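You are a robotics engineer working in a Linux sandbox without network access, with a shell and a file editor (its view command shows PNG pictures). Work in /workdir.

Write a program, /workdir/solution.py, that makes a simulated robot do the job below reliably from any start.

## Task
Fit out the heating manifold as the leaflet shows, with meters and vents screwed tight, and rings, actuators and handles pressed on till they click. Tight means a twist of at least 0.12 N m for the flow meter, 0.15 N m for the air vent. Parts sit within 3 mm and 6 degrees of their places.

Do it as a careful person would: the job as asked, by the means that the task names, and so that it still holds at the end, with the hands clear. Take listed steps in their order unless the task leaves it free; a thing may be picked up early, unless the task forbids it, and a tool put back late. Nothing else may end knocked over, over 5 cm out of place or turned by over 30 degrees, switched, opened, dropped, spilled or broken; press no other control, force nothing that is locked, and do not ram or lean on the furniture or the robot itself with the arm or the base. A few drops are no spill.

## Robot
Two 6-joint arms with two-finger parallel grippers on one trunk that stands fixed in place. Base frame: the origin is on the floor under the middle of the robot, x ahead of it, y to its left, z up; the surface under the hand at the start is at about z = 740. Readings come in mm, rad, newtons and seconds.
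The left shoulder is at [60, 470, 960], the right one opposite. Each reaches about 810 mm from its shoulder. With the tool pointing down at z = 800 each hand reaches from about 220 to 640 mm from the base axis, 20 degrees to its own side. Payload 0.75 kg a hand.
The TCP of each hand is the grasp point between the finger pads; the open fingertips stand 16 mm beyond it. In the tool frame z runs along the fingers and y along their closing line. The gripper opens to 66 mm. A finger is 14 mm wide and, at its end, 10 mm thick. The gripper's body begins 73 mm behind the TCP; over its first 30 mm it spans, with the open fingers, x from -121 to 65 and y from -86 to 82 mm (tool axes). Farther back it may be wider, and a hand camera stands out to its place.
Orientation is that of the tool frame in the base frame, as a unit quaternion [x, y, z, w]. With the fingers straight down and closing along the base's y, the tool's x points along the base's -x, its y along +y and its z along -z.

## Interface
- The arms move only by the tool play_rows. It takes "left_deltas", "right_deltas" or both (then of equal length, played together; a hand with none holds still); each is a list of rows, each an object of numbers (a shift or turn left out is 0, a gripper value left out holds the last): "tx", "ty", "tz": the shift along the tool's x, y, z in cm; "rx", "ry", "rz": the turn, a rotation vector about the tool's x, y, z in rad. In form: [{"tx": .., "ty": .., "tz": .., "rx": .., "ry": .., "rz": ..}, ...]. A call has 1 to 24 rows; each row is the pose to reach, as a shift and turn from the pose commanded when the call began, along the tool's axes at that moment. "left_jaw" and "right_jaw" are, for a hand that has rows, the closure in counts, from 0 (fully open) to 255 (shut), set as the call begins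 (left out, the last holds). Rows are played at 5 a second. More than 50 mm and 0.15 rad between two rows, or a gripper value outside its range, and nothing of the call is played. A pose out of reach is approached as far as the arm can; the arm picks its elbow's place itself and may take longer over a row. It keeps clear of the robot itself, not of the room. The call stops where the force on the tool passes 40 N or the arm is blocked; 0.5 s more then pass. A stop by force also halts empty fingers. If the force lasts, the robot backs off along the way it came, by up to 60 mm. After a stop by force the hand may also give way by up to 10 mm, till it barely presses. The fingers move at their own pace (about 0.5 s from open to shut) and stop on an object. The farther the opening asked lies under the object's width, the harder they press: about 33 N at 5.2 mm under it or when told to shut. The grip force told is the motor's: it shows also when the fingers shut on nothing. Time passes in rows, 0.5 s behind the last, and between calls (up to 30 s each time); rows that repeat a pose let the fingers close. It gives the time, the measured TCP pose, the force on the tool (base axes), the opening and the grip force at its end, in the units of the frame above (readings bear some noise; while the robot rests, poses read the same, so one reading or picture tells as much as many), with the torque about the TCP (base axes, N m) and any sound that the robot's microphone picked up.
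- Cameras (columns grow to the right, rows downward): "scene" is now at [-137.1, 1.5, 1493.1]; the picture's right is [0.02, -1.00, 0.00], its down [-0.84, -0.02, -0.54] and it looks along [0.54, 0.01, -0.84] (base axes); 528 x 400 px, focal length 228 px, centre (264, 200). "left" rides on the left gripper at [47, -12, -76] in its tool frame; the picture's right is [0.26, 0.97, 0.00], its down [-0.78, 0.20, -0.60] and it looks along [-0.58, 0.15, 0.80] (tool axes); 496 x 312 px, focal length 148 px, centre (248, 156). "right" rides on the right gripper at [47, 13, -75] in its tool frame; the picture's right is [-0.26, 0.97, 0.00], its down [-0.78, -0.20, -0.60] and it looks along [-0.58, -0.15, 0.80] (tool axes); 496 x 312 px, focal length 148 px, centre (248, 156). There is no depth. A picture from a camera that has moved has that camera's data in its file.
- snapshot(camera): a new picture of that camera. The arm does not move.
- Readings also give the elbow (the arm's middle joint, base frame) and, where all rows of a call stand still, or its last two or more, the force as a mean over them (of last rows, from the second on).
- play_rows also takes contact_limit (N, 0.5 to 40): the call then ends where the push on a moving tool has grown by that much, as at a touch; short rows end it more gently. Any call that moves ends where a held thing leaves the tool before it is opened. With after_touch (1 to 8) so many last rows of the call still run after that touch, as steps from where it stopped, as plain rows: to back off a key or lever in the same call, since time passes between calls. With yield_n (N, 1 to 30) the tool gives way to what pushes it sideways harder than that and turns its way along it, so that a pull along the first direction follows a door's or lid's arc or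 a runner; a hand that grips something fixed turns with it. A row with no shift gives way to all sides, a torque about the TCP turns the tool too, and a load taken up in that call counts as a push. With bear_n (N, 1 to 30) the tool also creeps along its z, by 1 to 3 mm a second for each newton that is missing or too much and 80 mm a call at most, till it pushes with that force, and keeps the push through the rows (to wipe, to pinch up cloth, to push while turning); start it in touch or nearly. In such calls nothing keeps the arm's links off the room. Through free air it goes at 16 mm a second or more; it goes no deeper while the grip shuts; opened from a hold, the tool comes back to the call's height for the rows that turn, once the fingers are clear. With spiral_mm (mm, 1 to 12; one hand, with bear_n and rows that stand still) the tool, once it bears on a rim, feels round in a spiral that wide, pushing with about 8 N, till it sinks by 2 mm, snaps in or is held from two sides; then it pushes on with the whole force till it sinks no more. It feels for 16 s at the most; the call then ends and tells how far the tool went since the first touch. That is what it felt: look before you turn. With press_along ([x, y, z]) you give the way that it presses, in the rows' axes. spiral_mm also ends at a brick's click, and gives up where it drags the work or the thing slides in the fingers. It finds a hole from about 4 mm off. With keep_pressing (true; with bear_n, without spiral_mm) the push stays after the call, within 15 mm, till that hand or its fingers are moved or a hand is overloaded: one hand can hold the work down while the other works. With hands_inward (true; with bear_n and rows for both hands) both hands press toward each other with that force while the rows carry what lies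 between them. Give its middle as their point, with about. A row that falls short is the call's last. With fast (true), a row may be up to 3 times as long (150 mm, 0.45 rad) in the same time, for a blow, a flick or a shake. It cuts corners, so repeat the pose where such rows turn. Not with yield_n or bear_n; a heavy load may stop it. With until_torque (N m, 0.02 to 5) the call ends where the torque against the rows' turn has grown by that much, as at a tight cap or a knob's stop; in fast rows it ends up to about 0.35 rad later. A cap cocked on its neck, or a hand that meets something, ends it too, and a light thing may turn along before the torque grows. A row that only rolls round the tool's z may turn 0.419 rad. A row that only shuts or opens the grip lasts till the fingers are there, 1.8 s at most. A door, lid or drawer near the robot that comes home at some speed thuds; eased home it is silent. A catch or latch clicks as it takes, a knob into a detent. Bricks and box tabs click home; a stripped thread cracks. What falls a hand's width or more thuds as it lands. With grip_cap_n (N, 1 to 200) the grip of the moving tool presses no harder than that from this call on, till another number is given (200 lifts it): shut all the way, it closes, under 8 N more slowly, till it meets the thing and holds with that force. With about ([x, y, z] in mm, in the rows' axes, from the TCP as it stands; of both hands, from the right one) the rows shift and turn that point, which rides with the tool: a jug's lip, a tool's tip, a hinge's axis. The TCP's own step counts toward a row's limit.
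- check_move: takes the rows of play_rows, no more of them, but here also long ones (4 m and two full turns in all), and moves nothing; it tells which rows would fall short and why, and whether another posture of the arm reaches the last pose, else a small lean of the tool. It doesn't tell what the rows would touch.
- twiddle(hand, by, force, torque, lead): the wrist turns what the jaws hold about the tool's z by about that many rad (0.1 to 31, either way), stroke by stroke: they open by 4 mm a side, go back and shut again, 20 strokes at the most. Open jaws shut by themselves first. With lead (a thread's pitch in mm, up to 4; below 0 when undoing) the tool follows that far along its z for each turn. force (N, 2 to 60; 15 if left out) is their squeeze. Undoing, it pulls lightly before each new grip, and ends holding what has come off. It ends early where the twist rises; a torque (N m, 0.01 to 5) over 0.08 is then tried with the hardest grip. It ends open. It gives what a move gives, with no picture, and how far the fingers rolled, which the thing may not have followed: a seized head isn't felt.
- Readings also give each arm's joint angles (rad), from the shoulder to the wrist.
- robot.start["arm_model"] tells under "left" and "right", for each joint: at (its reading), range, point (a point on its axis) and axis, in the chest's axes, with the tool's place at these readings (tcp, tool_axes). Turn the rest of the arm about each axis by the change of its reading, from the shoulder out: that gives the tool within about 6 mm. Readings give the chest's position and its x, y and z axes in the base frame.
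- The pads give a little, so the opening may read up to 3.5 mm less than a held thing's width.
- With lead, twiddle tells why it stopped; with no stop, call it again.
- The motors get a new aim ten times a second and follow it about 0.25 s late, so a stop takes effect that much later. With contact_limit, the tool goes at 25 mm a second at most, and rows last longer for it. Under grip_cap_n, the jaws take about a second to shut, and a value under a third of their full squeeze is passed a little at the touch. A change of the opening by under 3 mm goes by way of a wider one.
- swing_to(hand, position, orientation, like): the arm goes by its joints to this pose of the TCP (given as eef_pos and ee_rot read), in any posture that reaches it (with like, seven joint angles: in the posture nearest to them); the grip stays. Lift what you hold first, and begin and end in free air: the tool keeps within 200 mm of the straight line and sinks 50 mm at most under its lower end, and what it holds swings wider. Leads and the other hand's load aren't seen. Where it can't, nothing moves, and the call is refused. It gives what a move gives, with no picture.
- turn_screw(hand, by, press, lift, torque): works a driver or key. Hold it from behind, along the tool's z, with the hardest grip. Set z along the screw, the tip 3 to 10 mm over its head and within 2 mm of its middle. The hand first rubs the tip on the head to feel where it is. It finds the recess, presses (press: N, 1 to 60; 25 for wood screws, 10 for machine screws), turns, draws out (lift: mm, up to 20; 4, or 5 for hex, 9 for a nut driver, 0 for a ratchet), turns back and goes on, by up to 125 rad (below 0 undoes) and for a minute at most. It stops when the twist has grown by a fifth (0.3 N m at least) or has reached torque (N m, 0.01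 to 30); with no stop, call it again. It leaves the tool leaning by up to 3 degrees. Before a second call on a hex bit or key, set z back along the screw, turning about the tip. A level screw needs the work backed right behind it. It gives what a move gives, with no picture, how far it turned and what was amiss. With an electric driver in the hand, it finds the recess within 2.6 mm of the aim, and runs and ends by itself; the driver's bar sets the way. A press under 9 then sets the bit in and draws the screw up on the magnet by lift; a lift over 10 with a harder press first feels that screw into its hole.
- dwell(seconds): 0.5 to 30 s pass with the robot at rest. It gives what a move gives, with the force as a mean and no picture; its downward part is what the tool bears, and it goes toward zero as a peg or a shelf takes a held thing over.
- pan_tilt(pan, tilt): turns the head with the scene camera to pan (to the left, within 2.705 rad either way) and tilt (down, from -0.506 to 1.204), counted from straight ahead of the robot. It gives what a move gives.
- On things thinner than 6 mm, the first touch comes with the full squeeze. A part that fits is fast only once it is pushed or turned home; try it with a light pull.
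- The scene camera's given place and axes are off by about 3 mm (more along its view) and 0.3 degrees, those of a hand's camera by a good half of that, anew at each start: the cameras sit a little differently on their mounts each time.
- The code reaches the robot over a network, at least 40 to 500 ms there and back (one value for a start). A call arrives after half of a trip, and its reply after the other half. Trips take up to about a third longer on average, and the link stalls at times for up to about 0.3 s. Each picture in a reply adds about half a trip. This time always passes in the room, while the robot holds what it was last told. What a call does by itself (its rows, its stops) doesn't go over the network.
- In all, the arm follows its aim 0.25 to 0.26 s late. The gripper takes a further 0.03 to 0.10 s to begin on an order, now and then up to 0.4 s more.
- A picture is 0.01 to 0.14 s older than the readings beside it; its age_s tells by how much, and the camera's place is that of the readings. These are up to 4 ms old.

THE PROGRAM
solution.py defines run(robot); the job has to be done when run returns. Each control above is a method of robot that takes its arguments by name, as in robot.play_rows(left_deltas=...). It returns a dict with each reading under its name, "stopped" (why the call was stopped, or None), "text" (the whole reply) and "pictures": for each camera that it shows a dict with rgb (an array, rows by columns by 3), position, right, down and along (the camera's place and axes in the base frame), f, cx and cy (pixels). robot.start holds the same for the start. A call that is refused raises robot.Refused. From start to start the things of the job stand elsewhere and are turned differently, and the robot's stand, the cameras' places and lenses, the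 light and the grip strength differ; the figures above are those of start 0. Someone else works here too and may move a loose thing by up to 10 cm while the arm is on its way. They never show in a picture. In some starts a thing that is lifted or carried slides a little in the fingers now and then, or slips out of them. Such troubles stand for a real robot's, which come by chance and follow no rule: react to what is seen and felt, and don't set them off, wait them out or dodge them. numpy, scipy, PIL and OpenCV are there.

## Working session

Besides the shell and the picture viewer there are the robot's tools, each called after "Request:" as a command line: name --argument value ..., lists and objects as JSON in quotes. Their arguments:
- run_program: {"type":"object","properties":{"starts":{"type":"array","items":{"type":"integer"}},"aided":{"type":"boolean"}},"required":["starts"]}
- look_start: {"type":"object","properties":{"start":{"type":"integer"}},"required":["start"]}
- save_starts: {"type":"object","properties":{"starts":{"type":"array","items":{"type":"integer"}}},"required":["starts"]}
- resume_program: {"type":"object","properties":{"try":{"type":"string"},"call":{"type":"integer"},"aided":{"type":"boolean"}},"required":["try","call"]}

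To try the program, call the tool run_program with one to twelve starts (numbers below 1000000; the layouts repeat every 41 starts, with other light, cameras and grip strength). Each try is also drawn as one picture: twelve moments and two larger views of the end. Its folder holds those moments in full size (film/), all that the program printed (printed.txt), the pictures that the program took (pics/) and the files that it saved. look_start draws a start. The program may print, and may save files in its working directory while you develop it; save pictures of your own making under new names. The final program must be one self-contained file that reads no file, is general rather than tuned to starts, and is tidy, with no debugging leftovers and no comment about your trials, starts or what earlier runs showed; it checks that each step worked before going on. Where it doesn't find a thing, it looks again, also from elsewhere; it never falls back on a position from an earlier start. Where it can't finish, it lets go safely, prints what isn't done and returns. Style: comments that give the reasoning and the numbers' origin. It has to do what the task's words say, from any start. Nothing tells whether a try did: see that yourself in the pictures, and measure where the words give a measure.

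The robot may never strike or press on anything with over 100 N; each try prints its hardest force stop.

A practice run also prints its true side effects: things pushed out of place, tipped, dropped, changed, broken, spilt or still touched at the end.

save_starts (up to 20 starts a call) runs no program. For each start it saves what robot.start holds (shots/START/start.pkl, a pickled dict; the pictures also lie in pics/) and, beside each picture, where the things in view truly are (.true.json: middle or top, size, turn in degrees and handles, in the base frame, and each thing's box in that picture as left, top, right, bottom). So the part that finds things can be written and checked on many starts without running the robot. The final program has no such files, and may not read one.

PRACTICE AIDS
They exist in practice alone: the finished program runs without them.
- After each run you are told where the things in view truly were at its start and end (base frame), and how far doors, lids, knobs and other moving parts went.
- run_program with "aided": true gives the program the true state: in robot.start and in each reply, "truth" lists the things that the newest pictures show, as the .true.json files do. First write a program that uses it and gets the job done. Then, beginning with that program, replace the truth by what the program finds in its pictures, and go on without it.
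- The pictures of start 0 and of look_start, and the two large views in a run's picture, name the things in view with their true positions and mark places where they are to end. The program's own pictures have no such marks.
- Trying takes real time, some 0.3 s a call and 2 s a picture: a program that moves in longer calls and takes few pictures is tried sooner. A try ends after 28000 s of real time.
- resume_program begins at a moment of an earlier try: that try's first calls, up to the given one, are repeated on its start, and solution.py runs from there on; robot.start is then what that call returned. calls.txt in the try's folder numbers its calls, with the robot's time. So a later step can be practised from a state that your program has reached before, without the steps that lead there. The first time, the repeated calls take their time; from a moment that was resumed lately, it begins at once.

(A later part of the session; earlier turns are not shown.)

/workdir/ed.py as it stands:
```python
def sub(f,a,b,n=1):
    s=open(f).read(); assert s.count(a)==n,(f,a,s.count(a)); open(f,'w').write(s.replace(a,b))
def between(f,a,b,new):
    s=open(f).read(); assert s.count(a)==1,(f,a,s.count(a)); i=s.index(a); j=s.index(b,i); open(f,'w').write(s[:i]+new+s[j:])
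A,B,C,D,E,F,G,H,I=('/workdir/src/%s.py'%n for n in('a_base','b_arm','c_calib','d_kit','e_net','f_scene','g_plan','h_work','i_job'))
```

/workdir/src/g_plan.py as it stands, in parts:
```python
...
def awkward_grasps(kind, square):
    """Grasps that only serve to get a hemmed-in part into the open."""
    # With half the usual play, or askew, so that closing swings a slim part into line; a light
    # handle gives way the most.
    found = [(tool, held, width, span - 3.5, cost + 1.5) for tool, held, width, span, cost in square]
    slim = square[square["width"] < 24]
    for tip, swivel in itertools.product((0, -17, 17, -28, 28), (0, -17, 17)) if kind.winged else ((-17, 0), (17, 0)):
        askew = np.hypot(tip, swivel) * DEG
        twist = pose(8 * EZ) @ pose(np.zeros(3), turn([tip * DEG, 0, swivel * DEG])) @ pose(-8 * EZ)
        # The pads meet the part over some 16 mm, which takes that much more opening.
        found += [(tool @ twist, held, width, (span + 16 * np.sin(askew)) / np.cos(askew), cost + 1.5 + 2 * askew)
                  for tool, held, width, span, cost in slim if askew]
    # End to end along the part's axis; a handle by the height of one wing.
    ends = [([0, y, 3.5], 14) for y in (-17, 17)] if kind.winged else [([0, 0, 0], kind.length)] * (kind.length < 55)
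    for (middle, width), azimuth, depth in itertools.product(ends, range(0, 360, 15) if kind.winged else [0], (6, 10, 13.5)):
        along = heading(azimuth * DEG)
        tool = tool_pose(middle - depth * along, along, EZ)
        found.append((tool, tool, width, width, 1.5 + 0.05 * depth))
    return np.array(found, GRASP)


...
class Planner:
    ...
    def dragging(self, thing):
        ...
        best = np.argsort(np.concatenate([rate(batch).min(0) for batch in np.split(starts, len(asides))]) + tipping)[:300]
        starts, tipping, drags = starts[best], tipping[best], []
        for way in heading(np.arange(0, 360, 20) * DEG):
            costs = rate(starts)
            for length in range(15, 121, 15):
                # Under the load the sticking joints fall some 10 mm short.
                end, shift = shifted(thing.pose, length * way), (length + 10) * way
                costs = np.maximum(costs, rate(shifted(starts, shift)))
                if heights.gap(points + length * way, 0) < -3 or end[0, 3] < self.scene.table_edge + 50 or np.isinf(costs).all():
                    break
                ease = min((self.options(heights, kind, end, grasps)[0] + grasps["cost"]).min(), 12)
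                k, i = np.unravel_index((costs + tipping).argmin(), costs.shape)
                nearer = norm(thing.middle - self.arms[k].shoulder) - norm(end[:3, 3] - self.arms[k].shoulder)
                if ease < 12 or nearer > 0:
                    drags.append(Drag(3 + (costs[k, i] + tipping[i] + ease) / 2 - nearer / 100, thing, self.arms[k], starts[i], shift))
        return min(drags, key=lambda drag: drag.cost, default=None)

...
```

```bash
cd /workdir && cat src/i_job.py; cat stub_dev.py; cat mk.py; cat t74.py
```

```text
from h_work import *  # DEV

# ---------------------------------------------------------------- the job

class NotFound(Exception):
    """The kit could not be made out, so nothing more can be done."""


class Job(Hands):
    ATTEMPTS = 20      # troubles that one seat may meet before the job is given up

    def __init__(self, robot):
        super().__init__(robot)
        self.searches = 0
        self.sought = dict.fromkeys(KINDS, 0)      # how many parts of each kind have been sought in vain
        self.troubles = (Trouble, robot.Refused, np.linalg.LinAlgError)

    # -------- finding everything

    def survey_poses(self, arm, seed, count=16):
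        """Varied postures high over the arm's side of the table: the calibration needs every joint moved widely."""
        random, heights, found = np.random.default_rng(seed), Heights(self.scene.solids()), []
        while len(found) < count:
            position = random.uniform([280, -520 if arm.sign > 0 else -80, 940], [520, 120 if arm.sign > 0 else 440, 1000])
            outward = np.arctan2(*(position - arm.shoulder)[1::-1])
            lean = random.uniform(0, 0.6) * heading(random.uniform(0, 2 * np.pi))
            t = pointing_down(position, outward + random.uniform(-2.6, 2.6), lean)
            ahead = position + t[:3, 2] * (position[2] - TABLE_Z) / -t[2, 2]
            if arm.reaches(t) and abs(arm.joints(t)[3]) < 1.6 and ahead[0] > 300 and heights.free_to_travel(t[None], arm)[0]:
                found.append(arm.joints(t))
        return arm.true(np.array(sorted(found, key=lambda q: q[5])))

    def survey_views(self, seed):
        views = []
        for arm in self.arms:
            for t in self.survey_poses(arm, seed):
                try:
                    self.travel(arm, t)
                    views.append(arm.look())
                except self.troubles as trouble:
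                    note("survey:", trouble)
        return views

    def survey(self, calibrating):
        """Finds the kit afresh, at first also calibrating the arms; if that fails, takes more pictures from elsewhere."""
        views, self.scene.located = [], False
        for seed in range(3):
            views += self.survey_views(seed)
            if calibrating:
                pairs, miss = calibrate(self.arms, views)
                note("calibration: %d pairs agree, to %.2f mm" % (pairs, miss))
                if pairs < 600 or miss > 1.2:
                    continue
                self.scene.table_edge = cloth_edge(views)
            self.scene.things = []
            for view in views:
                self.scene.observe(view)
            if self.scene.locate():
                self.find_leaflet()
                return
        raise NotFound("the manifold and the board were not found")

    def find_leaflet(self):
        """Looks behind the kit, where the leaflet's corners are to be expected, till both have shown."""
        for yaw, y in itertools.product((0.0, 0.7, -0.7), (-470, -50)):
            if not self.scene.leaflet_feet():
                self.look_over(apply(self.scene.board.pose, [[180, y, 0]])[0], yaw, 110)

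    def search(self, kind):
        """Looks all over the work area, outward from where a part of this kind was last, till none is missing."""
        board, manifold = self.scene.board.pose, self.scene.manifold.pose
        points = np.vstack([apply(board, [[x, y, 0] for y in (-200, -60, 80, 220, 340) for x in (-130, 10, 150)]),
                            apply(manifold, [[x, y, 0] for x in (-90, 30, 150) for y in (-140, 0, 130)])])
        last, yaw = self.last_seen.get(kind, board[:3, 3]), (0.0, 1.6, -1.6, 2.6)[self.searches % 4]
        self.searches += 1
        for point in [last] + sorted(points, key=lambda point: norm(point - last)):
            self.look_over(point, yaw, 30)
            # What has been seen just once is looked at from other sides, which either bears it out or not.
            for side in (1.2, -1.2):
                for thing in self.scene.parts(kind):
                    if thing.belief < 1.5:
                        self.look_over(thing.middle, yaw + side, 30)
            if self.scene.missing(kind) <= 0:
                return

    def take_stock(self):
        """A part that has gone astray may lie in the way, so it is sought at once, though only once."""
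        while self.suspects:
            point = self.suspects.pop()
            for yaw in (0.0, 1.3):
                self.look_over(point, yaw, 60)
        for kind in KINDS:
            if self.scene.missing(kind) > self.sought[kind]:
                note("looking for a %s" % kind.name)
                self.search(kind)
            self.sought[kind] = max(0, self.scene.missing(kind))

    # -------- going on

    def advance(self, seat, attempt):
        """Takes the next step toward a finished seat."""
        if seat.filled:
            self.inspect(seat)
            if seat.thread:
                self.tighten(seat)
            seat.done = True
            return
        self.take_stock()
        # From the side, a cap's two ends look alike.
        for thing, yaw in itertools.product(self.scene.parts(seat.kind), (0.0, 1.6, -1.6)):
            if thing.odds < 3 and thing.kind is not RING:
                self.look_over(thing.middle, yaw, 80)
        plan = self.planner.next_step(seat)
        if plan is None:
            for thing in self.scene.parts(seat.kind):
                thing.doubt()
                self.look_over(thing.middle, attempt % 3 - 1.0)
            if self.scene.missing(seat.kind) > 0 or attempt % 4 == 3:
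                self.search(seat.kind)
            raise Trouble("no %s could be got at" % seat.kind.name)
        note("%s: the %s arm goes for the %s at %s" % (seat.name, plan.arm.side, plan.thing.kind.name, plan.thing.middle.round()))
        if isinstance(plan, Drag):
            self.drag(plan)
            return
        self.pick(plan)
        if plan.rest is not None:
            self.set_down(plan.arm, plan.rest)
        elif plan.seat is None:
            self.put_away(plan.arm, plan.avoid)
        else:
            try:
                self.fit(plan.arm, seat)
            except Stuck as trouble:
                note(trouble)
                self.fit(plan.arm, seat)

    def recover(self):
        """Brings the hands back to free air, empty, and looks at what is under them."""
        for arm in self.arms:
            if arm not in self.parked:
                if arm.jaw == 255 and not arm.load:
                    arm.grip(arm.opening + 8)
                self.rise(arm)
        if self.scene.lost:
            self.survey(calibrating=False)
        for arm in self.arms:
            if arm.load:
                self.feel_load(arm)
                self.put_away(arm)
            if arm not in self.parked:
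                arm.aim_jaws(FULL_OPENING)
                arm.stay(3)
                self.scene.observe(arm.look())

    def complete(self, seat):
        """Works at a seat till it is done, or has met too many troubles."""
        attempt, shaken = 0, False
        self.planner.setbacks = []
        for _ in range(3 * self.ATTEMPTS):
            if seat.done or attempt == self.ATTEMPTS:
                break
            try:
                if shaken or self.scene.lost:
                    self.recover()
                    shaken = False
                self.advance(seat, attempt)
            except self.troubles as trouble:
                note(trouble)
                attempt, shaken = attempt + 1, True
        return seat.done

    def work(self):
        self.survey(calibrating=True)
        if all(self.complete(seat) for seat in self.scene.seats):
            # What merely sits in or on its place may have been shifted by the later steps.
            for seat in self.scene.seats:
                if seat.kind in (THERMOMETER, CAP):
                    seat.done = False
                    self.complete(seat)

    def withdraw(self):
        """Leaves the hands empty and clear of the work, whatever has gone before."""
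        for _ in range(3):
            try:
                if self.scene.located and any(arm.load or arm.jaw == 255 for arm in self.arms):
                    self.recover()
                for arm in self.arms:
                    self.park(arm)
                return
            except (NotFound, *self.troubles) as trouble:
                note(trouble)


def run(robot):
    job = Job(robot)
    try:
        job.work()
    except NotFound as trouble:
        note(trouble)
    finally:
        job.withdraw()
        for seat in job.scene.seats:
            if not seat.done:
                print("not done:", seat.name)
import sys; sys.path.insert(0,'/workdir')
from devrun import go
def run(robot): go(robot,limit=2400)
"""builds the one-file program: python mk.py [out] [k]"""
import sys,re,zlib,base64,pickle,glob,numpy as np
def pack(nets,k):
    blob=b''
    for n,P in enumerate(nets):
        for i,l in enumerate(P):
            for j,p in enumerate(l):
                if n==0 and i<len(P)-1: p=p[:,:p.shape[1]//4]
                fine=30 if i==0 else 20 if i==len(P)-1 else k*(1.5 if len(l)==2 or n==0 else 1)
                step=np.maximum(np.sqrt((p**2).mean(0))/fine,np.abs(p).max(0)/126).clip(1e-5).astype('<f2')
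                if len(p)==1: step=np.maximum(np.abs(p[0])/100,1e-5).astype('<f2')
                blob+=np.array(p.shape,'<u2').tobytes()+step.tobytes()+np.round(p/step.astype('f4')).clip(-127,127).astype('i1').tobytes()
    z=zlib.compressobj(9,zlib.DEFLATED,15,9,zlib.Z_HUFFMAN_ONLY); t=base64.b85encode(z.compress(blob)+z.flush()).decode()
    return '\n'.join(t[i:i+130] for i in range(0,len(t),130)),str(tuple(tuple(len(l) for l in P) for P in nets))
def build(k=8,names=('D.pkl','F.pkl')):
    nets=[pickle.load(open('/workdir/ml/'+n,'rb')) for n in names]; nets[1][-1]=[np.pad(p,((0,0),(0,15-p.shape[1]))) for p in nets[1][-1]]
    parts=[''.join(l for l in open(f) if '# DEV' not in l).strip('\n') for f in sorted(glob.glob('/workdir/src/[a-j]_*.py'))]
    text,lay=pack(nets,k); return ('\n\n\n'.join(parts)+'\n').replace('LAYOUTS_HERE',lay).replace('WEIGHTS_HERE',text)
if __name__=='__main__':
    s=build(float(sys.argv[2]) if len(sys.argv)>2 else 8); open(sys.argv[1] if len(sys.argv)>1 else '/workdir/final.py','w').write(s); print(len(s),'bytes',s.count('\n'),'lines')
from runlib import *
import sys
name,call,k=sys.argv[1],int(sys.argv[2]),int(sys.argv[3])
J=Off(name,call); sc=J.scene; P=J.planner; arms,V=load_run(name); ims=[]
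for th in sc.parts(KINDS[k]):
    print(th.middle.round(1),th.axis.round(2),th.wing.round(2),th.belief,th.odds,apply(inverse(sc.board.pose),[th.middle]).round(),sc.table_edge); print(why(P,sc,th))
    for e in (0,1,2): m=P.moving(th,None,e); print('moving',e,m and (m.cost,m.arm.side))
    d=P.dragging(th); print('drag',d and (d.cost,d.shift))
    ims.append(plan_image(sc,th.middle,th))
    for v in near_views(V,th.middle,3,call-60,call+5):
        p=v.project(th.middle)[0]; outline(v,th.kind,th.pose); M=np.array([[3,0,150-3*p[0]],[0,3,150-3*p[1]]]); ims.append(cv2.warpAffine(v.rgb,M,(300,300),flags=cv2.INTER_CUBIC))
        print([(t['centre'],t['tilt'],t['yaw']) for t in v.truth if t['name']==NAMES[k]])
cv2.imwrite('o.png',np.hstack(ims)[...,::-1])
```

```bash
cd /workdir && cat src/a_base.py src/d_kit.py; cat src/j_weights.py
```

```text
import base64
import itertools
import re
import zlib

import cv2
import numpy as np
from scipy.optimize import least_squares
from scipy.spatial.transform import Rotation

# Lengths are in mm, angles in rad, forces in N, all in the base frame.
TABLE_Z = 740.0
EX, EY, EZ = np.eye(3)
DEG = np.pi / 180


class Trouble(Exception):
    """A step did not work out; whoever catches this looks again and tries anew."""


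def note(*words):
    """Reports progress."""
    print(*words)


# ---------------------------------------------------------------- geometry

def unit(v):
    v = np.asarray(v, float)
    return v / np.maximum(np.linalg.norm(v, axis=-1, keepdims=True), 1e-12)


def norm(v):
    return np.linalg.norm(v, axis=-1)


def turn(rotvec):
    """Rotation matrices from rotation vectors."""
    return Rotation.from_rotvec(rotvec).as_matrix()


def rotvec(matrix):
    return Rotation.from_matrix(matrix).as_rotvec()


def angle(a, b):
    """The angle between two directions."""
    return np.arctan2(norm(np.cross(a, b)), np.sum(np.multiply(a, b), -1))


def swing(a, b):
    """The least rotation that takes direction a to direction b."""
    axis = np.cross(a, b)
    return turn(unit(axis if norm(axis) > 1e-9 else square_to(a)) * angle(a, b))


def square_to(a):
    """Some direction at right angles to a."""
    return unit(np.cross(a, EX if abs(a[0]) < 0.7 else EY))


def heading(azimuth):
    return np.stack([np.cos(azimuth), np.sin(azimuth), np.zeros_like(azimuth)], -1)


def pose(position=0.0, rotation=np.eye(3)):
    """4 x 4 poses from positions and rotation matrices; either may be a stack."""
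    position, rotation = np.asarray(position, float), np.asarray(rotation)
    t = np.zeros(np.broadcast_shapes(position.shape[:-1], rotation.shape[:-2]) + (4, 4))
    t[..., :3, :3], t[..., :3, 3], t[..., 3, 3] = rotation, position, 1
    return t


def inverse(t):
    back = np.swapaxes(t[..., :3, :3], -1, -2)
    return pose(-(back @ t[..., :3, 3:])[..., 0], back)


def apply(t, points):
    return np.asarray(points) @ np.swapaxes(t[..., :3, :3], -1, -2) + t[..., None, :3, 3]


def shifted(t, shift):
    return pose(t[..., :3, 3] + shift, t[..., :3, :3])


def tool_pose(position, along, closing):
    """The pose of a tool whose fingers point along one direction and close along the other."""
    z, y = np.broadcast_arrays(unit(along), closing)
    x = unit(np.cross(y, z))
    return pose(position, np.stack([x, np.cross(z, x), z], -1))


def pointing_down(position, yaw=0.0, lean=(0.0, 0.0)):
    """Fingers down, the hand's camera looking toward yaw; lean tips the fingers toward x and y."""
    t = tool_pose(position, -EZ, heading(yaw + np.pi / 2))
    return pose(position, turn([lean[1], -lean[0], 0]) @ t[:3, :3])


def between(a, b, fractions):
    """Poses on the straight way from pose a to pose b."""
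    s = np.asarray(fractions, float)[:, None]
    return pose(a[:3, 3] + s * (b[:3, 3] - a[:3, 3]),
                a[:3, :3] @ turn(s * rotvec(a[:3, :3].T @ b[:3, :3])))


def apart(a, b):
    """Distance and angle between poses."""
    trace = np.sum(a[..., :3, :3] * b[..., :3, :3], (-1, -2))
    return norm(a[..., :3, 3] - b[..., :3, 3]), np.arccos(np.clip((trace - 1) / 2, -1, 1))
from c_calib import *  # DEV

# ---------------------------------------------------------------- the kit's shapes
#
# All sizes were measured in the hand cameras' pictures. A solid is the 32 corners of a prism.

def post(radius, low, high, at=(0.0, 0.0)):
    """An upright cylinder."""
    rim = radius * heading(np.arange(16) * np.pi / 8) + [*at, 0]
    return np.vstack([rim + low * EZ, rim + high * EZ])


def block(xs, ys, zs):
    """A box between two x, two y and two z."""
    return np.tile([[x, y, z] for x in xs for y in ys for z in zs], (4, 1)).astype(float)


class Kind:
    """A kind of loose part. Its frame sits at its middle, z from foot to top, y along a handle's wings.

    stack: its sections as (radius, from, to), measured from the foot; for a handle, half its
    thickness and half its span take the radius' place.
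    holds: heights above the foot at which the fingers may take it, the best first.
    rests: tilts (degrees) at which it stays on a table, each with how little use that is for fitting it.
    """

    def __init__(self, index, name, stack, holds, rests):
        self.index, self.name, self.holds, self.rests = index, name, holds, rests
        self.winged = len(stack[0]) == 4
        self.length = max(section[-1] for section in stack)
        self.stack = np.array(stack, float)
        self.stack[:, -2:] -= self.length / 2
        self.solids = np.array([block((-s[0], s[0]), (-s[1], s[1]), s[2:]) if self.winged else post(*s)
                                for s in self.stack])
        self.points = np.unique(self.solids.reshape(-1, 3), axis=0)
        self.radius = norm(self.points[:, :2]).max()
        steps = 2 if self.winged else 36
        self.symmetries = pose(np.zeros(3), turn(np.arange(steps)[:, None] * 2 * np.pi / steps * EZ))

    def lowest(self, rotation):
        """How far its lowest point lies under its middle."""
        return -(rotation[..., 2, :] @ self.points.T).min(-1)

    def contains(self, points, margin):
        """Which points, given in its frame, lie in it or within a margin of it."""
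        x, y, z = np.asarray(points).T
        return np.any([(np.maximum(abs(x) - s[0], abs(y) - s[1]) if self.winged else np.hypot(x, y) - s[0]) < margin
                       for s in self.stack] & (z > self.stack[:, -2:-1] - margin) & (z < self.stack[:, -1:] + margin), 0)


HANDLE_STACK = [(6.5, 7.5, 0, 17), (4, 26, 7, 21)]
METER = Kind(0, "flow meter", [(9.5, 0, 13.5), (13, 13.5, 21), (9.75, 21, 36), (7, 36, 72)], (48, 56, 66, 30, 17, 3), {0: 0, 95: 2})
RING = Kind(1, "lock ring", [(14.5, 0, 13)], (6.5, 9), {0: 0, 90: 2, 180: 4})
INSERT = Kind(2, "valve insert", [(9.3, 0, 13.5), (11.4, 13.5, 23), (5, 23, 31)], (17, 20), {0: 0, 81: 2, 147: 6})
ACTUATOR = Kind(3, "actuator", [(19.5, 0, 52.5)], (36, 24), {0: 0, 90: 2, 180: 4})
VENT = Kind(4, "air vent", [(7.75, 0, 12.5), (11, 12.5, 21), (15.2, 21, 59), (4.25, 59, 67)], (40, 52, 27), {0: 0.3, 87: 2})
THERMOMETER = Kind(5, "thermometer", [(4.25, 0, 21.5), (19, 21.5, 34)], (27, 30, 9), {0: 0.8, 56: 0.8, 90: 2, 180: 4})
BLUE_HANDLE = Kind(6, "blue handle", HANDLE_STACK, (12, 8, 16), {0: 0, 90: 2, 180: 4})
RED_HANDLE = Kind(7, "red handle", HANDLE_STACK, (12, 8, 16), {0: 0, 90: 2, 180: 4})
CAP = Kind(8, "inlet cap", [(19, 0, 20)], (10, 13), {0: 0, 90: 0.5, 180: 4})
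KINDS = [METER, RING, INSERT, ACTUATOR, VENT, THERMOMETER, BLUE_HANDLE, RED_HANDLE, CAP]

# What else the nets know, numbered on from the kinds: the tops of the manifold's ports, wells and
# stems, its two ends, the board's sleeves, small packs, and a foot corner of a standing leaflet.
PORT, WELL, STEM, INLET, PLUG, SLEEVE, PACK, CORNER = range(9, 17)
CLASSES = 17

# The manifold's frame lies on the table under the middle ports. x runs along the bars, away from
# the inlets; the blue bar lies at y = -48 and z = 60, the red one at y = 48 and z = 80.
BLUE_BAR, RED_BAR = BARS = np.array([[0, -48.0, 60], [0, 48.0, 80]])
LOOPS = (50, 0, -50)

# Each bar's features as (class, place along the bar, top above its axis, radius).
BAR_FEATURES = ([(PORT, x, 34, 14.5) for x in LOOPS] + [(PORT, 100, 34, 12), (WELL, -100, 42, 9),
                (STEM, -153, 41, 4), (INLET, -194, 0, 0), (PLUG, 127, 0, 0)])
MANIFOLD_MARKS = [(mark, bar + [x, 0, top]) for bar in BARS for mark, x, top, _ in BAR_FEATURES]
MANIFOLD_SOLIDS = np.array(
    [post(radius, 0, bar[2] + top, (x, bar[1])) for bar in BARS for _, x, top, radius in BAR_FEATURES if radius]
    + [post(9, 0, bar[2] + 32, (-153, bar[1])) for bar in BARS]
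    + [block(xs, bar[1] + np.array([-r, r]), (0, bar[2] + r)) for bar in BARS
       for xs, r in (((-194, -177), 16.5), ((-177, 130), 21))]
    + [block((x - 14, x + 14), (-96, 96), (0, 7)) for x in (-85, 85)])

# The kit's board has its frame on the table under its middle. Sleeves as (x, y, radius, top).
BOARD_HALF = np.array([132.5, 170.0])
BOARD_HEIGHT = 14.0
SLEEVES = ([(x, y, 13.5, 30) for x in (36, -32) for y in (134, 76.5, 19)]
           + [(104, y, 12, 30) for y in (-76, -139.5)] + [(36, y, 8.5, 37) for y in (-55, -129)])
BOARD_MARKS = [(SLEEVE, pose([x, y, top])) for x, y, _, top in SLEEVES]
BOARD_SOLIDS = np.array([block(*np.outer(BOARD_HALF, [-1, 1]), (0, BOARD_HEIGHT))]
                        + [post(radius, 0, top, (x, y)) for x, y, radius, top in SLEEVES])

# A leaflet is a tent card, 420 wide, 193 deep and 265 high: here a stair that encloses it, with x
# along its foot from a corner and y toward its back.
LEAFLET_SOLIDS = np.array([block((-5, 425), (96.5 * z / 265 - 14, 200), (0, z + 8)) for z in np.linspace(20, 265, 13)])

TRUNK_FRONT = 130.0


class Seat:
    """A part's place on the manifold.

    middle: where the part's middle ends up. entry: the length over which it slides in a close fit.
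    guide: the length before that over which it passes loosely over something.
    thread: the last part of the entry, which is covered by screwing. torque: what counts as tight.
    """

    def __init__(self, kind, bar, along, height, entry, guide=0.0, clicks=False, thread=0.0, torque=0.0):
        self.kind, self.entry, self.mouth = kind, entry, entry + guide
        self.clicks, self.thread, self.torque = clicks, thread, torque
        self.name = "%s on the %s bar at %d" % (kind.name, "red" if bar[1] > 0 else "blue", along)
        self.middle = bar + [along, 0, height]
        # Caps point out of the inlets; the others stand upright, handles in line with their bar.
        self.local = pose(self.middle, turn(-np.pi / 2 * EY if kind is CAP else np.pi / 2 * EZ))
        self.filled = False      # a part sits here
        self.done = False        # ... and is known to be home, clicked in or screwed tight
        self.turned = 0.0        # how far it has been screwed in


def leaflet_steps():
    """The seats in the leaflet's order."""
    return ([Seat(METER, RED_BAR, x, 56, 14, thread=5, torque=0.12) for x in LOOPS]
            + [Seat(RING, RED_BAR, x, 48, 14.5, guide=36, clicks=True) for x in LOOPS]
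            + [Seat(INSERT, BLUE_BAR, x, 36, 13.5) for x in LOOPS]
            + [Seat(ACTUATOR, BLUE_BAR, x, 52, 9, guide=17, clicks=True) for x in LOOPS]
            + [Seat(VENT, bar, 100, 54, 13.5, thread=4, torque=0.15) for bar in BARS[::-1]]
            + [Seat(THERMOMETER, bar, -100, 38, 21) for bar in BARS[::-1]]
            + [Seat(kind, bar, -153, 41, 10.5, clicks=True) for kind, bar in zip((BLUE_HANDLE, RED_HANDLE), BARS)]
            + [Seat(CAP, bar, -187.5, 0, 16.5) for bar in BARS[::-1]])
from i_job import *  # DEV

# ---------------------------------------------------------------- the nets' weights

def with_quarter_turns(weights, depth):
    """Filters over depth channels, followed by their copies turned by one, two and three quarters.

    Except for the three colours, the channels come in four such groups, too.
    """
    side = round((len(weights) / depth) ** 0.5)
    cells = weights.reshape(side, side, depth, -1)
    return np.hstack([np.roll(np.rot90(cells, k), k * (depth // 4), 2).reshape(len(weights), -1) for k in range(4)])


def unpack_nets():
    """The layers of the finder and of the refiner. A matrix is stored as its shape, a step for each column, and counts of steps."""
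    data, offset = zlib.decompress(base64.b85decode("".join(NET_WEIGHTS.split()))), 0

    def take(dtype, count):
        nonlocal offset
        values = np.frombuffer(data, dtype, count, offset)
        offset += values.nbytes
        return values

    def matrix():
        rows, columns = take("<u2", 2).tolist()
        return take("<f2", columns).astype(np.float32) * take("i1", rows * columns).reshape(rows, columns)

    finder, refiner = ([[matrix() for _ in range(count)] for count in layout] for layout in NET_LAYOUTS)
    # The finder sees a thing alike however it is turned, so only a quarter of its filters is stored.
    depth = 3
    for layer in finder[:-1]:
        weights, biases, *back = layer
        layer[:] = with_quarter_turns(weights, depth), np.tile(biases, 4), *(with_quarter_turns(b, len(b)) for b in back)
        depth = layer[-1].shape[1]
    return finder, refiner


# How many matrices each layer has.
NET_LAYOUTS = LAYOUTS_HERE
NET_WEIGHTS = """
WEIGHTS_HERE
"""
```

```bash
cd /workdir && cat src/f_scene.py
```

```text
from e_net import *  # DEV

# ---------------------------------------------------------------- what is where

def misfit(difference, weight):
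    """Squared length of a difference, in spreads."""
    return difference @ weight @ difference


def loosened(weight, spread):
    return np.linalg.inv(np.linalg.inv(weight) + spread ** 2 * np.eye(3))


def robust_mean(values, weights, start):
    """The weighted mean of vectors near start, and its weight; those some spreads off count little."""
    mean = start
    for _ in range(4):
        shares = [weight / (1 + misfit(value - mean, weight) / 8) for value, weight in zip(values, weights)]
        mean = np.linalg.solve(sum(shares), sum(share @ value for share, value in zip(shares, values)))
    return mean, sum(shares)


class Thing(Sighting):
    """Something that has been sighted, with its pose from all its sightings.

    prior: points to where its top is thought to be apart from the pictures, as long as the log odds for that.
    """

    def __init__(self, sighting, scene, prior=None):
        super().__init__(sighting.mark, sighting.middle, sighting.axis, sighting.wing)
        self.kind = KINDS[self.mark] if self.mark < PORT else None
        self.scene, self.sightings, self.belief = scene, [], 0.0
        self.prior = 0.1 * sighting.axis_toward(EZ) if prior is None else prior
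        self.add(sighting)

    def add(self, sighting):
        self.sightings = sorted(self.sightings, key=lambda s: -np.trace(s.axis_weight))[:11] + [sighting]
        # True things mostly get log odds over 3 from the finder, look-alikes under 1.
        self.belief = min(self.belief + np.clip(sighting.evidence / 3, 0, 1), 4.0)
        self.middle, self.weight = robust_mean([s.middle for s in self.sightings], [s.weight for s in self.sightings], self.middle)
        self.fuse_axes()
        if self.kind:
            self.rest()
        elif self.mark == CORNER:
            covariance = np.linalg.inv(self.weight)
            self.middle = self.middle + covariance[2] * (TABLE_Z - self.middle[2]) / covariance[2, 2]

    def fuse_axes(self):
        """Starts from the line that most sightings agree with; a vote then tells the top from the foot."""
        def support(candidate):
            return sum(np.trace(s.axis_weight) ** 0.5 * np.exp(-(norm(np.cross(s.axis, candidate.axis)) / 0.35) ** 2)
                       for s in self.sightings)

        line = max(self.sightings, key=support).axis
        axis, self.axis_weight = robust_mean([s.axis_toward(line) for s in self.sightings],
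                                             [s.axis_weight for s in self.sightings], line)
        vote = sum(s.odds_toward(line) for s in self.sightings) + self.prior @ line
        self.axis, self.odds = unit(-axis if vote < 0 else axis), abs(vote)
        if is_winged(self.mark):
            self.wing = np.linalg.eigh(sum(np.trace(s.weight) * np.outer(s.wing, s.wing) for s in self.sightings))[1][:, 2]

    def rest(self):
        """Sharpens the pose by what holds the part up: a picture tells height less well than the flat table does."""
        tilt = angle(self.axis, EZ) / DEG
        floors, level = self.scene.floors_at(self.middle, self.kind.radius + 2)
        # Only these tilts are stable on level ground; in a sleeve or at an edge others are, too.
        nearest = min([0, 180] + list(self.kind.rests), key=lambda rest: abs(rest - tilt))
        if abs(nearest - tilt) < (12 if level else 4):
            self.axis = unit(self.axis * [1, 1, 0] + 1e-9 * EX) * np.sin(nearest * DEG) + EZ * np.cos(nearest * DEG)
        if is_winged(self.mark) and abs(self.wing[2]) < 0.12:
            self.wing = unit(self.wing * [1, 1, 0])
        covariance = np.linalg.inv(self.weight)
        gap = min((floor + self.kind.lowest(self.pose[:3, :3]) - self.middle[2] for floor in floors), key=abs)
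        variance = covariance[2, 2] + (0.5 if level else 1.0) ** 2
        if abs(gap) < 1.5 + 2.5 * variance ** 0.5:
            self.middle = self.middle + covariance[2] * gap / variance
            self.weight = self.weight + np.outer(EZ, EZ) / (variance - covariance[2, 2])

    def doubt(self, touched=False):
        """Lets the next pictures decide where it is; if it was touched, also how it lies."""
        if touched:
            self.sightings = [Sighting(self.mark, self.middle, self.axis, self.wing, 3.0, 0.3)]
            self.prior = self.odds / 2 * self.axis
        for s in self.sightings:
            s.middle, s.weight = self.middle, np.eye(3) / (4.0 * len(self.sightings))
        self.weight = np.eye(3) / 4.0


class Fixture:
    """The manifold or the board: a known pattern of marks, standing on the table at some x, y and yaw."""

    def __init__(self):
        self.state, self.weight = None, None
        self.first_pose = None
        self.agreeing = 0      # marks that the last picture showed in their places
        self.missed = 0        # marks looked for in vain since it was last seen well

    @property
    def pose(self):
        return pose([*self.state[:2], TABLE_Z], turn(self.state[2] * EZ))

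    def find(self, things, marks, least):
        """Tries every yaw with every thing as every mark of its class; keeps the pose that explains the most."""
        pairs = [(thing, local[:3, 3]) for thing in things for mark, local in marks
                 if thing.mark == mark and abs(thing.middle[2] - TABLE_Z - local[2, 3]) < 10]
        if len(pairs) < least:
            return False
        seen, local = np.array([t.middle[:2] for t, _ in pairs]), np.array([local for _, local in pairs])
        worth = np.array([min(thing.belief, 3) for thing, _ in pairs])
        best = (0,)
        for yaw in np.arange(0, 360, 1.5) * DEG:
            origins = seen - (local @ turn(yaw * EZ).T)[:, :2]
            distances = norm(origins[:, None] - origins)
            scores = np.exp(-(distances / 5) ** 2) @ worth
            if scores.max() > best[0]:
                best = scores.max(), [*origins[scores.argmax()], yaw], distances[scores.argmax()] < 7
        if np.sum(best[2]) < least:
            return False
        self.state, self.weight, self.missed = np.array(best[1]), np.diag([0.01, 0.01, 100.0]), 0
        self.update([pair for pair, agrees in zip(pairs, best[2]) if agrees])
        if self.first_pose is None:
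            self.first_pose = self.pose
        return True

    def update(self, pairs):
        """Takes in (sighting, where that lies in the fixture's frame) pairs; returns how many agree."""
        before, weight, agreeing = self.state, self.weight, 0
        for _ in range(5):
            weight, pull, agreeing = self.weight.copy(), self.weight @ (before - self.state), 0
            for sighting, local in pairs:
                lever = self.pose[:3, :3] @ local
                miss = sighting.middle - self.pose[:3, 3] - lever
                slope = np.column_stack([EX, EY, np.cross(EZ, lever)])
                off = misfit(miss, sighting.weight)
                share = slope.T @ sighting.weight / (1 + off / 6)
                weight, pull, agreeing = weight + share @ slope, pull + share @ miss, agreeing + (off < 20)
            self.state = self.state + np.linalg.solve(weight, pull)
        self.weight = weight
        return agreeing

    def doubt(self, spread):
        """It may have shifted by this much, and turned by as much at 150 mm from its middle."""
        self.weight = np.linalg.inv(np.linalg.inv(self.weight) + np.diag([spread, spread, spread / 150]) ** 2)


class Scene:
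    """Keeps track of the manifold, the board, the loose parts and whatever else is in the way."""

    def __init__(self):
        self.eyes, self.seats = Eyes(), leaflet_steps()
        self.manifold, self.board = Fixture(), Fixture()
        self.things = []
        self.table_edge = 0.0      # x of the table's near edge
        self.located = False       # whether the manifold and the board have been found

    @property
    def lost(self):
        """Whether a few pictures in a row have failed to show the manifold or the board where it was."""
        return max(self.manifold.missed, self.board.missed) > 24

    def parts(self, kind=None):
        """The loose parts, the surest first."""
        return sorted((t for t in self.things if t.kind and kind in (None, t.kind)), key=lambda t: -t.belief)

    def forget(self, thing):
        self.things = [t for t in self.things if t is not thing]

    def expect(self, kind, placed, odds):
        """Notes a part that has just been set down."""
        sighting = Sighting(kind.index, placed[:3, 3], placed[:3, 2], placed[:3, 1], 2.0, 0.1)
        self.things.append(Thing(sighting, self, np.clip(odds, 0.1, 5) * sighting.axis))
        self.things[-1].belief = 2.5

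    def missing(self, kind):
        """How many more parts of a kind are needed than are known to lie about."""
        return sum(seat.kind is kind and not seat.filled for seat in self.seats) - sum(t.belief > 1.2 for t in self.parts(kind))

    def seat_pose(self, seat):
        return self.manifold.pose @ seat.local

    def seat_around(self, thing):
        """The open seat that a loose part has got into or onto, if any."""
        for seat in self.seats:
            x, y, out = apply(inverse(self.seat_pose(seat)), [thing.middle])[0]
            if seat.kind is thing.kind and not seat.filled and np.hypot(x, y) < 12 and -6 < out < seat.mouth + 5:
                return seat
        return None

    def floors_at(self, point, radius):
        """The heights on which a part at this point may rest, and whether the ground there is level and bare."""
        if not self.located:
            return (TABLE_Z, TABLE_Z + BOARD_HEIGHT), False
        local = apply(inverse(self.board.pose), [point])[0]
        outside = np.max(np.abs(local[:2]) - BOARD_HALF)
        floors = [TABLE_Z] * int(outside > -radius) + [TABLE_Z + BOARD_HEIGHT] * int(outside < 4)
        by_sleeve = any(np.hypot(local[0] - x, local[1] - y) < r + radius for x, y, r, _ in SLEEVES)
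        return floors, len(floors) == 1 and not by_sleeve

    def in_work_area(self, points):
        """The kit's own stretch of the table: from 75 mm past the manifold to 230 mm past the board."""
        return ((apply(inverse(self.manifold.pose), points)[..., 0] < 205)
                & np.all(apply(inverse(self.board.pose), points)[..., :2] < [330, 400], -1))

    def plausible(self, sighting):
        """Whether a sighting can be what it is taken for, rather than a print on the leaflet or a fitted part."""
        height = sighting.middle[2] - TABLE_Z
        if not -25 < height < (35 if sighting.mark == CORNER else 215):
            return False
        if not self.located:
            return True
        local = apply(inverse(self.manifold.pose), [sighting.middle])[0]
        if sighting.mark >= PORT:
            return sighting.mark != CORNER or (-760 < local[0] < 160 and local[1] > 90)
        on_manifold = abs(local[0] + 40) < 185 and abs(local[1]) < 80
        if any(seat.filled and norm(local - seat.middle) < (22 if seat.kind.index == sighting.mark else 12) for seat in self.seats):
            return False
        # A bare port looks much like a ring or a cap.
        if (any(norm(local - mark + 4 * EZ) < 9 for _, mark in MANIFOLD_MARKS)
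                and not any(seat.kind.index == sighting.mark and norm(local - seat.middle) < 15 for seat in self.seats)):
            return False
        return self.in_work_area([sighting.middle])[0] and (height < 75 or on_manifold)

    def manifold_marks(self):
        """The marks that are not covered, and the fitted parts that show well, as (class, pose in the manifold's frame)."""
        filled = [seat for seat in self.seats if seat.filled]
        marks = [(mark, pose(local, swing(EZ, EX) if mark in (INLET, PLUG) else np.eye(3))) for mark, local in MANIFOLD_MARKS
                 if all(norm((local - seat.middle)[:2]) > 10 for seat in filled)]
        return marks + [(seat.kind.index, seat.local) for seat in filled if seat.done and seat.kind not in (RING, INSERT)]

    def observe(self, view, search=True):
        """Takes in a picture. Without search, only the manifold is looked at."""
        if self.located:
            self.follow(view, self.manifold, self.manifold_marks())
            if search:
                self.follow(view, self.board, BOARD_MARKS)
        if not search:
            return
        expected = [t for t in self.things if view.shows(t.middle, 420) and (t.kind or t.mark >= PACK or not self.located)]
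        proposed = [p for p in self.eyes.propose(view) if not PORT <= p.mark <= SLEEVE or not self.located]
        for guess in proposed:
            if PORT <= guess.mark <= PACK:
                guess.axis = -EY if guess.mark in (INLET, PLUG) else EZ
        guesses = [s for s in self.eyes.refine(view, proposed + expected, 1) if s.seen > 0.1]
        sightings = []
        for s in sorted(self.eyes.refine(view, guesses, 2), key=lambda s: s.blur):
            ray = unit(s.middle - view.eye)
            held = view.load and (norm(s.middle - (view.tool @ view.load.pose)[:3, 3]) < 35 or view.hides(s.middle))
            if s.seen > 0.5 and self.plausible(s) and not held:
                twin = next((o for o in sightings if o.mark == s.mark and norm(np.cross(o.middle - s.middle, ray)) < 9), s)
                twin.evidence = max(twin.evidence, s.evidence)
                sightings += [s] * (twin is s)
        unseen = list(expected)
        for s in sightings:
            offs = [misfit(s.middle - t.middle, np.linalg.inv(np.linalg.inv(s.weight) + np.linalg.inv(t.weight) + 2 * np.eye(3)))
                    if t.mark == s.mark else np.inf for t in self.things]
            if offs and min(offs) < 20:
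                thing = self.things[np.argmin(offs)]
                thing.add(s)
                # The refiner alone takes too much for what it is told to expect, so the finder has to agree where it looks.
                if s.evidence > -1.5 or angle(thing.middle - view.eye, -EZ) > Eyes.CONE - 4 * DEG:
                    unseen = [t for t in unseen if t is not thing]
            elif s.evidence > 0.7:
                self.things.append(Thing(s, self))
        for thing in unseen:
            if not view.hides(thing.middle):
                # A close look from above counts most; from afar, other parts may be in the way.
                thing.belief -= np.interp(norm((thing.middle - view.eye) * [1.6, 1.6, 1]), [220, 480], [1.6, 0.25])
        self.tidy()

    def follow(self, view, fixture, marks):
        """Corrects a fixture's pose by those of its marks that the picture shows."""
        marks = [(mark, local, fixture.pose @ local) for mark, local in marks]
        marks = [m for m in marks if view.shows(m[2][:3, 3], 330) and not view.hides(m[2][:3, 3])]
        sightings = self.eyes.refine(view, [Sighting(mark, t[:3, 3], t[:3, 2], t[:3, 1]) for mark, _, t in marks])
        fixture.doubt(0.3)
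        fixture.agreeing = fixture.update([(s, m[1][:3, 3]) for s, m in zip(sightings, marks) if s.seen > 0.6])
        fixture.missed = 0 if fixture.agreeing >= max(2, 0.4 * len(marks)) else fixture.missed + len(marks)

    def tidy(self):
        """Drops what is no longer believed in, and the less certain of two parts in one place."""
        def clash(thing, surer):
            if thing.kind and surer.kind:
                return surer.kind.contains(apply(inverse(surer.pose), [thing.middle]), 3)[0]
            return thing.mark == surer.mark and norm(thing.middle - surer.middle) < (10 if thing.mark < PACK else 30)

        kept = []
        for thing in sorted(self.things, key=lambda t: -t.belief):
            if thing.belief > 0.2 and not any(norm(thing.middle - t.middle) < 45 and clash(thing, t) for t in kept):
                kept.append(thing)
        self.things = kept

    def locate(self):
        """Finds the manifold and the board among the marks sighted so far."""
        self.located = self.manifold.find(self.things, self.manifold_marks(), 6) and self.board.find(self.things, BOARD_MARKS, 4)
        if self.located:
            self.things = [t for t in self.things if not PORT <= t.mark <= SLEEVE and self.plausible(t)]
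            for thing in self.parts():
                thing.rest()
        return self.located

    def leaflet_feet(self):
        """The two foot corners of the kit's leaflet, the right one first, or None. They lie 420 mm apart, roughly along y."""
        corners = [t for t in self.things if t.mark == CORNER and t.belief > 0.6]
        pairs = [(a, b) for a in corners for b in corners if abs(norm(b.middle - a.middle) - 420) < 15
                 and b.middle[1] - a.middle[1] > 395 and apply(inverse(self.board.pose), [b.middle])[0, 1] < 100]
        return max(pairs, key=lambda pair: pair[0].belief * pair[1].belief, default=None)

    def leaflets(self):
        """The poses of the standing leaflets, each at its right foot corner."""
        feet = self.leaflet_feet()
        if feet:
            standing = [(feet[0].middle, feet[1].middle - feet[0].middle)]
        else:      # not made out: take it to stand right behind the manifold and the board
            standing = [((self.board.pose @ pose([150, y, 0]))[:3, 3], EY) for y in (-560, -380)]
        # A corner farther to the left belongs to the neighbouring job's leaflet.
        standing += [(t.middle, EY) for t in self.things if t.mark == CORNER and t.belief > 1.5
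                     and apply(inverse(self.board.pose), [t.middle])[0, 1] > 100]
        return [pose(corner, np.column_stack([unit(foot), unit(np.cross(foot, EZ)), EZ])) for corner, foot in standing]

    def solids(self, without=(), bare=None):
        """Everything that the hands must keep clear of, less some things and what the part on the seat bare will cover."""
        stand = [block((0, 195), (-900, 900), (0, 840)), block((0, TRUNK_FRONT), (-250, 250), (0, 1600))]
        if not self.located:
            # Nothing is known: anything may stand as high as the manifold, bare or fitted, and a leaflet behind it.
            return np.concatenate([stand, [block((0, 900), (-900, 900), (0, TABLE_Z + 135 + 40 * self.seats[0].filled))],
                                   apply(pose([540, 900, TABLE_Z], turn(-np.pi / 2 * EZ)), LEAFLET_SOLIDS * [4.3, 1, 1])])
        manifold, board = self.manifold.pose, self.board.pose
        groups = [stand, apply(manifold, MANIFOLD_SOLIDS), apply(board, BOARD_SOLIDS),
                  # The neighbouring jobs on both sides.
                  apply(manifold, [block((205, 900), (-300, 500), (0, 130))]),
                  apply(board, [block((-300, 500), (400, 900), (0, 30)), block((225, 500), (400, 900), (0, 280))])]
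        groups += [apply(self.seat_pose(seat), seat.kind.solids) for seat in self.seats if seat.filled]
        groups += [apply(leaflet, LEAFLET_SOLIDS) for leaflet in self.leaflets()]
        for thing in self.things:
            if thing.kind and thing not in without:
                groups.append(apply(thing.pose, thing.kind.solids))
            elif thing.mark == PACK and thing.belief > 1.5:
                groups.append([post(43, 0, TABLE_Z + 20, thing.middle[:2])])
        solids = np.concatenate(groups)
        if bare is None:
            return solids
        cover = np.abs(apply(bare.local, bare.kind.points) - bare.middle).max(0)[:2] + 1
        return solids[np.any(np.abs(apply(inverse(manifold), solids) - bare.middle)[..., :2] > cover, (1, 2))]
```

```bash
cd /workdir && grep -n "red handle" runs/034_start137/log.txt | cut -c1-170 | head -50; cat devrun.py | head -80
```

```text
245:[1169 p149 t2098 c89] no red handle could be got at
246:[1173 p151 t2107 c93] no red handle could be got at
247:[1177 p153 t2116 c98] no red handle could be got at
248:[1183 p156 t2131 c101] no red handle could be got at
249:[1187 p158 t2137 c103] no red handle could be got at
250:[1191 p160 t2145 c105] no red handle could be got at
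251:[1195 p162 t2154 c108] no red handle could be got at
252:[1201 p165 t2167 c110] no red handle could be got at
253:[1205 p167 t2174 c113] no red handle could be got at
254:[1209 p169 t2184 c115] no red handle could be got at
255:[1213 p171 t2191 c117] no red handle could be got at
256:[1220 p174 t2205 c120] no red handle could be got at
257:[1222 p175 t2207 c122] red handle on the red bar at -153: the right arm goes for the red handle at [307.  47. 747.]
259:[1233 p178 t2240 c125] no red handle could be got at
260:[1235 p179 t2242 c127] red handle on the red bar at -153: the left arm goes for the red handle at [309.  48. 747.]
261:[1246 p181 t2269 c127] looking for a red handle
262:[1249 p182 t2276 c129] red handle on the red bar at -153: the left arm goes for the red handle at [304.  67. 747.]
264:[1268 p185 t2321 c130] red handle on the red bar at -153: the left arm goes for the red handle at [380. 378. 746.]
266:[1285 p188 t2352 c130] red handle on the red bar at -153: the right arm goes for the red handle at [372.  26. 764.]
274:[1315 p192 t2401 c131] DONE red handle on the red bar at -153 [-1.5  3.4  0. ] 0
"""practice wrapper: logs, records pictures with the truth, checkpoints"""
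import os; os.environ['OMP_NUM_THREADS']=os.environ['OPENBLAS_NUM_THREADS']='1'
from dev import *
import a_base,b_arm,c_calib,d_kit,e_net,f_scene,g_plan,h_work,i_job,traceback,copy
from i_job import *
cv2.setNumThreads(1)
NAMES=['flow meter','lock ring','valve insert','valve actuator','air vent','dial thermometer','blue wing handle','red wing handle','inlet cap']
class S: robot=None; job=None; pics=0; board=None; known=[]; off=np.zeros(3)
def dnote(*w): log('[%d p%d t%.0f c%.0f]'%(S.robot.n,S.pics,S.robot.last['clock'],time.process_time()),*w)
for m in (a_base,b_arm,c_calib,d_kit,e_net,f_scene,g_plan,h_work,i_job): m.note=dnote
_look=Arm.look
def look(a):
    v=_look(a); v.truth=S.robot.truth; sc=S.job.scene; S.pics+=1; v.number=S.pics
    with open('views.pkl','ab') as f: pickle.dump(dict(png=cv2.imencode('.png',v.rgb)[1],f=v.f,q=v.q,side=a.side,opening=a.opening,truth=v.truth,call=S.robot.n,tag='near' if sc.located else 'survey',
        held=a.load and (a.load.kind.index,a.load.gripped,a.load.pose),filled=[s.filled+s.done for s in sc.seats],manifold=copy.copy(sc.manifold.state),boardstate=copy.copy(sc.board.state),
        things=[(t.mark,t.pose,t.belief) for t in sc.things if t.kind]),f)
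    return v
Arm.look=look
def truth_propose(eyes,v):
    out=[]; T=list(v.truth)
    if not S.job.scene.located:
        B=pose([S.board[0]-.5,S.board[1],740]); M=B@pose([0,-437,0],turn(-np.pi/2*EZ))
        out+=[Sighting(m,apply(F,[p])[0]) for F,ms in((B,BOARD_MARKS),(M,MANIFOLD_MARKS)) for m,p in [(m,p[:3,3] if p.ndim>1 else p) for m,p in ms]]
    for t in T:
        c=np.array(t['centre'],float)
        if t['name'] in NAMES:
            k=NAMES.index(t['name']); w=heading(np.array(t['yaw']*DEG)); a=t['tilt']*DEG
            if t['tilt']<8 or t['tilt']>172: out.append(Sighting(k,c,EZ*np.sign(np.cos(a)),w))
            elif k in(6,7): out+=[Sighting(k,c,R@EZ,R@w) for R in [turn(heading(np.array(t['yaw']*DEG+np.pi/2*j))*a) for j in range(4)]]
            else: out+=[Sighting(k,c,heading(z)*np.sin(a)+EZ*np.cos(a)) for z in np.arange(6)*np.pi/3]
        elif 'pack' in t['name']: out.append(Sighting(PACK,c))
    if S.leaflet:
        t=S.leaflet; a=t['yaw']*DEG; e,b=heading(np.array(a)),heading(np.array(a+np.pi/2)); out+=[Sighting(CORNER,np.array(t['centre'])*[1,1,0]-g*e*210-b*96.5+740*EZ,g*e) for g in(1,-1)]
    return [s for s in out if v.shows(s.middle,450)]
def checkpoint(job):
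    sc=job.scene; os.makedirs('ck',exist_ok=True)
    st=dict(arms=[(a.shoulder,a.mount,a.unknowns,a.command,a.command_known,a.jaw,a in job.parked) for a in job.arms],seats=[(s.filled,s.done) for s in sc.seats],fix=[(f.state,f.weight) for f in(sc.manifold,sc.board)],edge=sc.table_edge,
            things=[{k:v for k,v in t.__dict__.items() if k not in('scene','kind')} for t in sc.things],board=S.board,leaflet=S.leaflet)
    pickle.dump(st,open('ck/%d.pkl'%S.robot.n,'wb'))
def restore(job,path):
    st=pickle.load(open(path,'rb')); sc=job.scene; S.board,S.leaflet=st['board'],st['leaflet']
    for a,(sh,m,u,c,k,j,p) in zip(job.arms,st['arms']):
        a.shoulder,a.mount=sh,m; a.calibrate(u); a.read(S.robot.start); a.command,a.command_known,a.jaw=c,k,j
        if p: job.parked.add(a)
    for s,(f,d) in zip(sc.seats,st['seats']): s.filled,s.done=f,d
    for f,(s,w) in zip((sc.manifold,sc.board),st['fix']): f.state,f.weight=s,w; f.first_pose=f.pose
    sc.table_edge=st['edge']; sc.located=True
    for d in st['things']: t=Thing.__new__(Thing); t.__dict__.update(d); t.prior=d.get('prior',.1*t.axis); t.scene=sc; t.kind=KINDS[t.mark] if t.mark<PORT else None; sc.things.append(t)
def truth_of(kind,p):
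    c=[t for t in S.robot.truth or [] if t['name']==NAMES[kind.index]]
    return min(c,key=lambda t:norm(t['centre']-p)) if c else None
Rec.yaw=lambda r,kind,arm:(lambda t:t and (t['yaw'],t['centre'][2]))(truth_of(kind,arm.tool[:3,3]))
def tell(tag,arm):
    if not arm.load: return
    p=(arm.tool@arm.load.pose); t=truth_of(arm.load.kind,p[:3,3]); ch=arm.load.pose[:3,3]-arm.load.gripped[:3,3]
    dnote('  ',tag,'w %.1f'%arm.opening,'slid',ch[[0,2]].round(1),'%.1f'%(apart(arm.load.pose,arm.load.gripped)[1]/DEG),*(('true-est',(t['centre']-p[:3,3]).round(1),'tilt',t['tilt'],'%.0f'%(angle(p[:3,2],EZ)/DEG)) if t else ()))
class DevJob(Job):
    def advance(s,seat,n):
        checkpoint(s)
        if S.robot.n>S.limit or s.scene.seats.index(seat)>=S.seats: raise SystemExit
        super().advance(seat,n)
        if seat.done:
            p=s.scene.seat_pose(seat)[:3,3]; t=truth_of(seat.kind,p); dnote('DONE',seat.name,*(((t['centre']-p).round(1),t['tilt']) if t else ()))
    def trace(s,tag,arm,left=None):
        if left is None:
            p=s.scene.seat_pose(arm)[:3,3]; t=truth_of(arm.kind,p); dnote('  ',tag,*(((t['centre']-p).round(1),t['tilt']) if t else ()))
        else: tell('%s left %.1f F %s'%(tag,left,arm.force.round()),arm)
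    def survey(s,calibrating):
        if S.resume and calibrating: return restore(s,S.resume)
        if not calibrating: dnote('RESURVEY',s.scene.manifold.missed,s.scene.board.missed)
        super().survey(calibrating); sc=s.scene; pickle.dump([(a.shoulder,a.mount,a.unknowns) for a in s.arms],open('cal.pkl','wb'))
        dnote('board',sc.board.state,'manifold',sc.manifold.state,'edge',sc.table_edge,'parts',[len(sc.parts(k)) for k in KINDS],'weak',[(t.mark,t.middle.round().tolist(),round(t.belief,1)) for t in sc.things if t.belief<2],'corner',[(t.middle.round().tolist(),t.axis.round(2).tolist()) for t in sc.things if t.mark==CORNER])
    def aim(s,arm,high):
        r=super().aim(arm,high); tell('aim %s marks %d %s'%('' if r else 'UNSEEN',s.scene.manifold.agreeing,s.scene.manifold.state*[1,1,57.3]),arm); return r
    def let_go(s,arm,o): tell('release',arm); super().let_go(arm,o)
def go(robot,resume=None,limit=4000,seats=99,cheat=False,practice=False):
    t0=time.time(); robot=S.robot=Rec(robot); S.resume,S.limit,S.seats=resume,limit,seats; T=robot.truth or []
    S.board=next((t['centre'] for t in T if t['name']=='manifold kit board'),None); S.leaflet=next((t for t in T if t['name']=='manifold leaflet'),None)
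    if resume: robot.start['pictures']=None; init=Arm.__init__
    if cheat: Eyes.propose=truth_propose
```

```bash
cd /workdir && cat > e40.py <<'E'
from ed import *
sub(G,'''    ends = [([0, y, 3.5], 14) for y in (-17, 17)] if kind.winged else [([0, 0, 0], kind.length)] * (kind.length < 55)
''','''    ends = [([0, y, 3.5], 14) for y in (-24, -17, 17, 24)] if kind.winged else [([0, 0, 0], kind.length)] * (kind.length < 55)
''')
sub(G,'''        found.append((tool, tool, width, width, 1.5 + 0.05 * depth))
''','''        found += [(tool, tool, width, width - less, 1.5 + 0.05 * depth + 0.4 * less + 0.02 * abs(middle[1])) for less in (0, 3.5)]
''')
sub(G,'''                if heights.gap(points + length * way, 0) < -3 or end[0, 3] < self.scene.table_edge + 50 or np.isinf(costs).all():
                    break
''','''                brink = shift[0] < 0 and points[:, 0].min() + shift[0] < self.scene.table_edge + (15 if kind.winged else 30)
                if brink or heights.gap(points + length * way, 0) < -3 or np.isinf(costs).all():
                    break
''')
E
python e40.py; ls runs/034_start137/ck | sort -n | tail -25 | tr '\n' ' '; time python t74.py 034_start137 1187 7
```

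```text
1171.pkl 1175.pkl 1179.pkl 1185.pkl 1189.pkl 1193.pkl 1197.pkl 1203.pkl 1207.pkl 1211.pkl 1215.pkl 1222.pkl 1229.pkl 1235.pkl 1246.pkl 1268.pkl 1285.pkl 1315.pkl 1342.pkl 1346.pkl 1380.pkl 1384.pkl 1386.pkl 1388.pkl 1390.pkl [308.1  48.1 746.6] [-0.96  0.29  0.  ] [-0.29 -0.96 -0.  ] 4.0 59.93537652670369 [[-146.  -95.    7.]] 256.0
lean 1172 reach 952 body 654 fingers 10 reach+body 584 reach+fingers 10 body+fingers 6 all 6
moving 0 (np.float64(6.564256979842217), 'right')
moving 1 (np.float64(6.389255516965795), 'right')
moving 2 (np.float64(6.389255516965795), 'right')
drag (np.float64(3.5103698465335147), array([-17.36,  98.48,   0.  ]))
[([305.0, 51.0, 747.0], 90, -107.0)]
[([305.0, 51.0, 747.0], 90, -107.0)]
[([305.0, 51.0, 747.0], 90, -107.0)]
real	0m4.918s
user	0m4.633s
sys	0m0.252s
```

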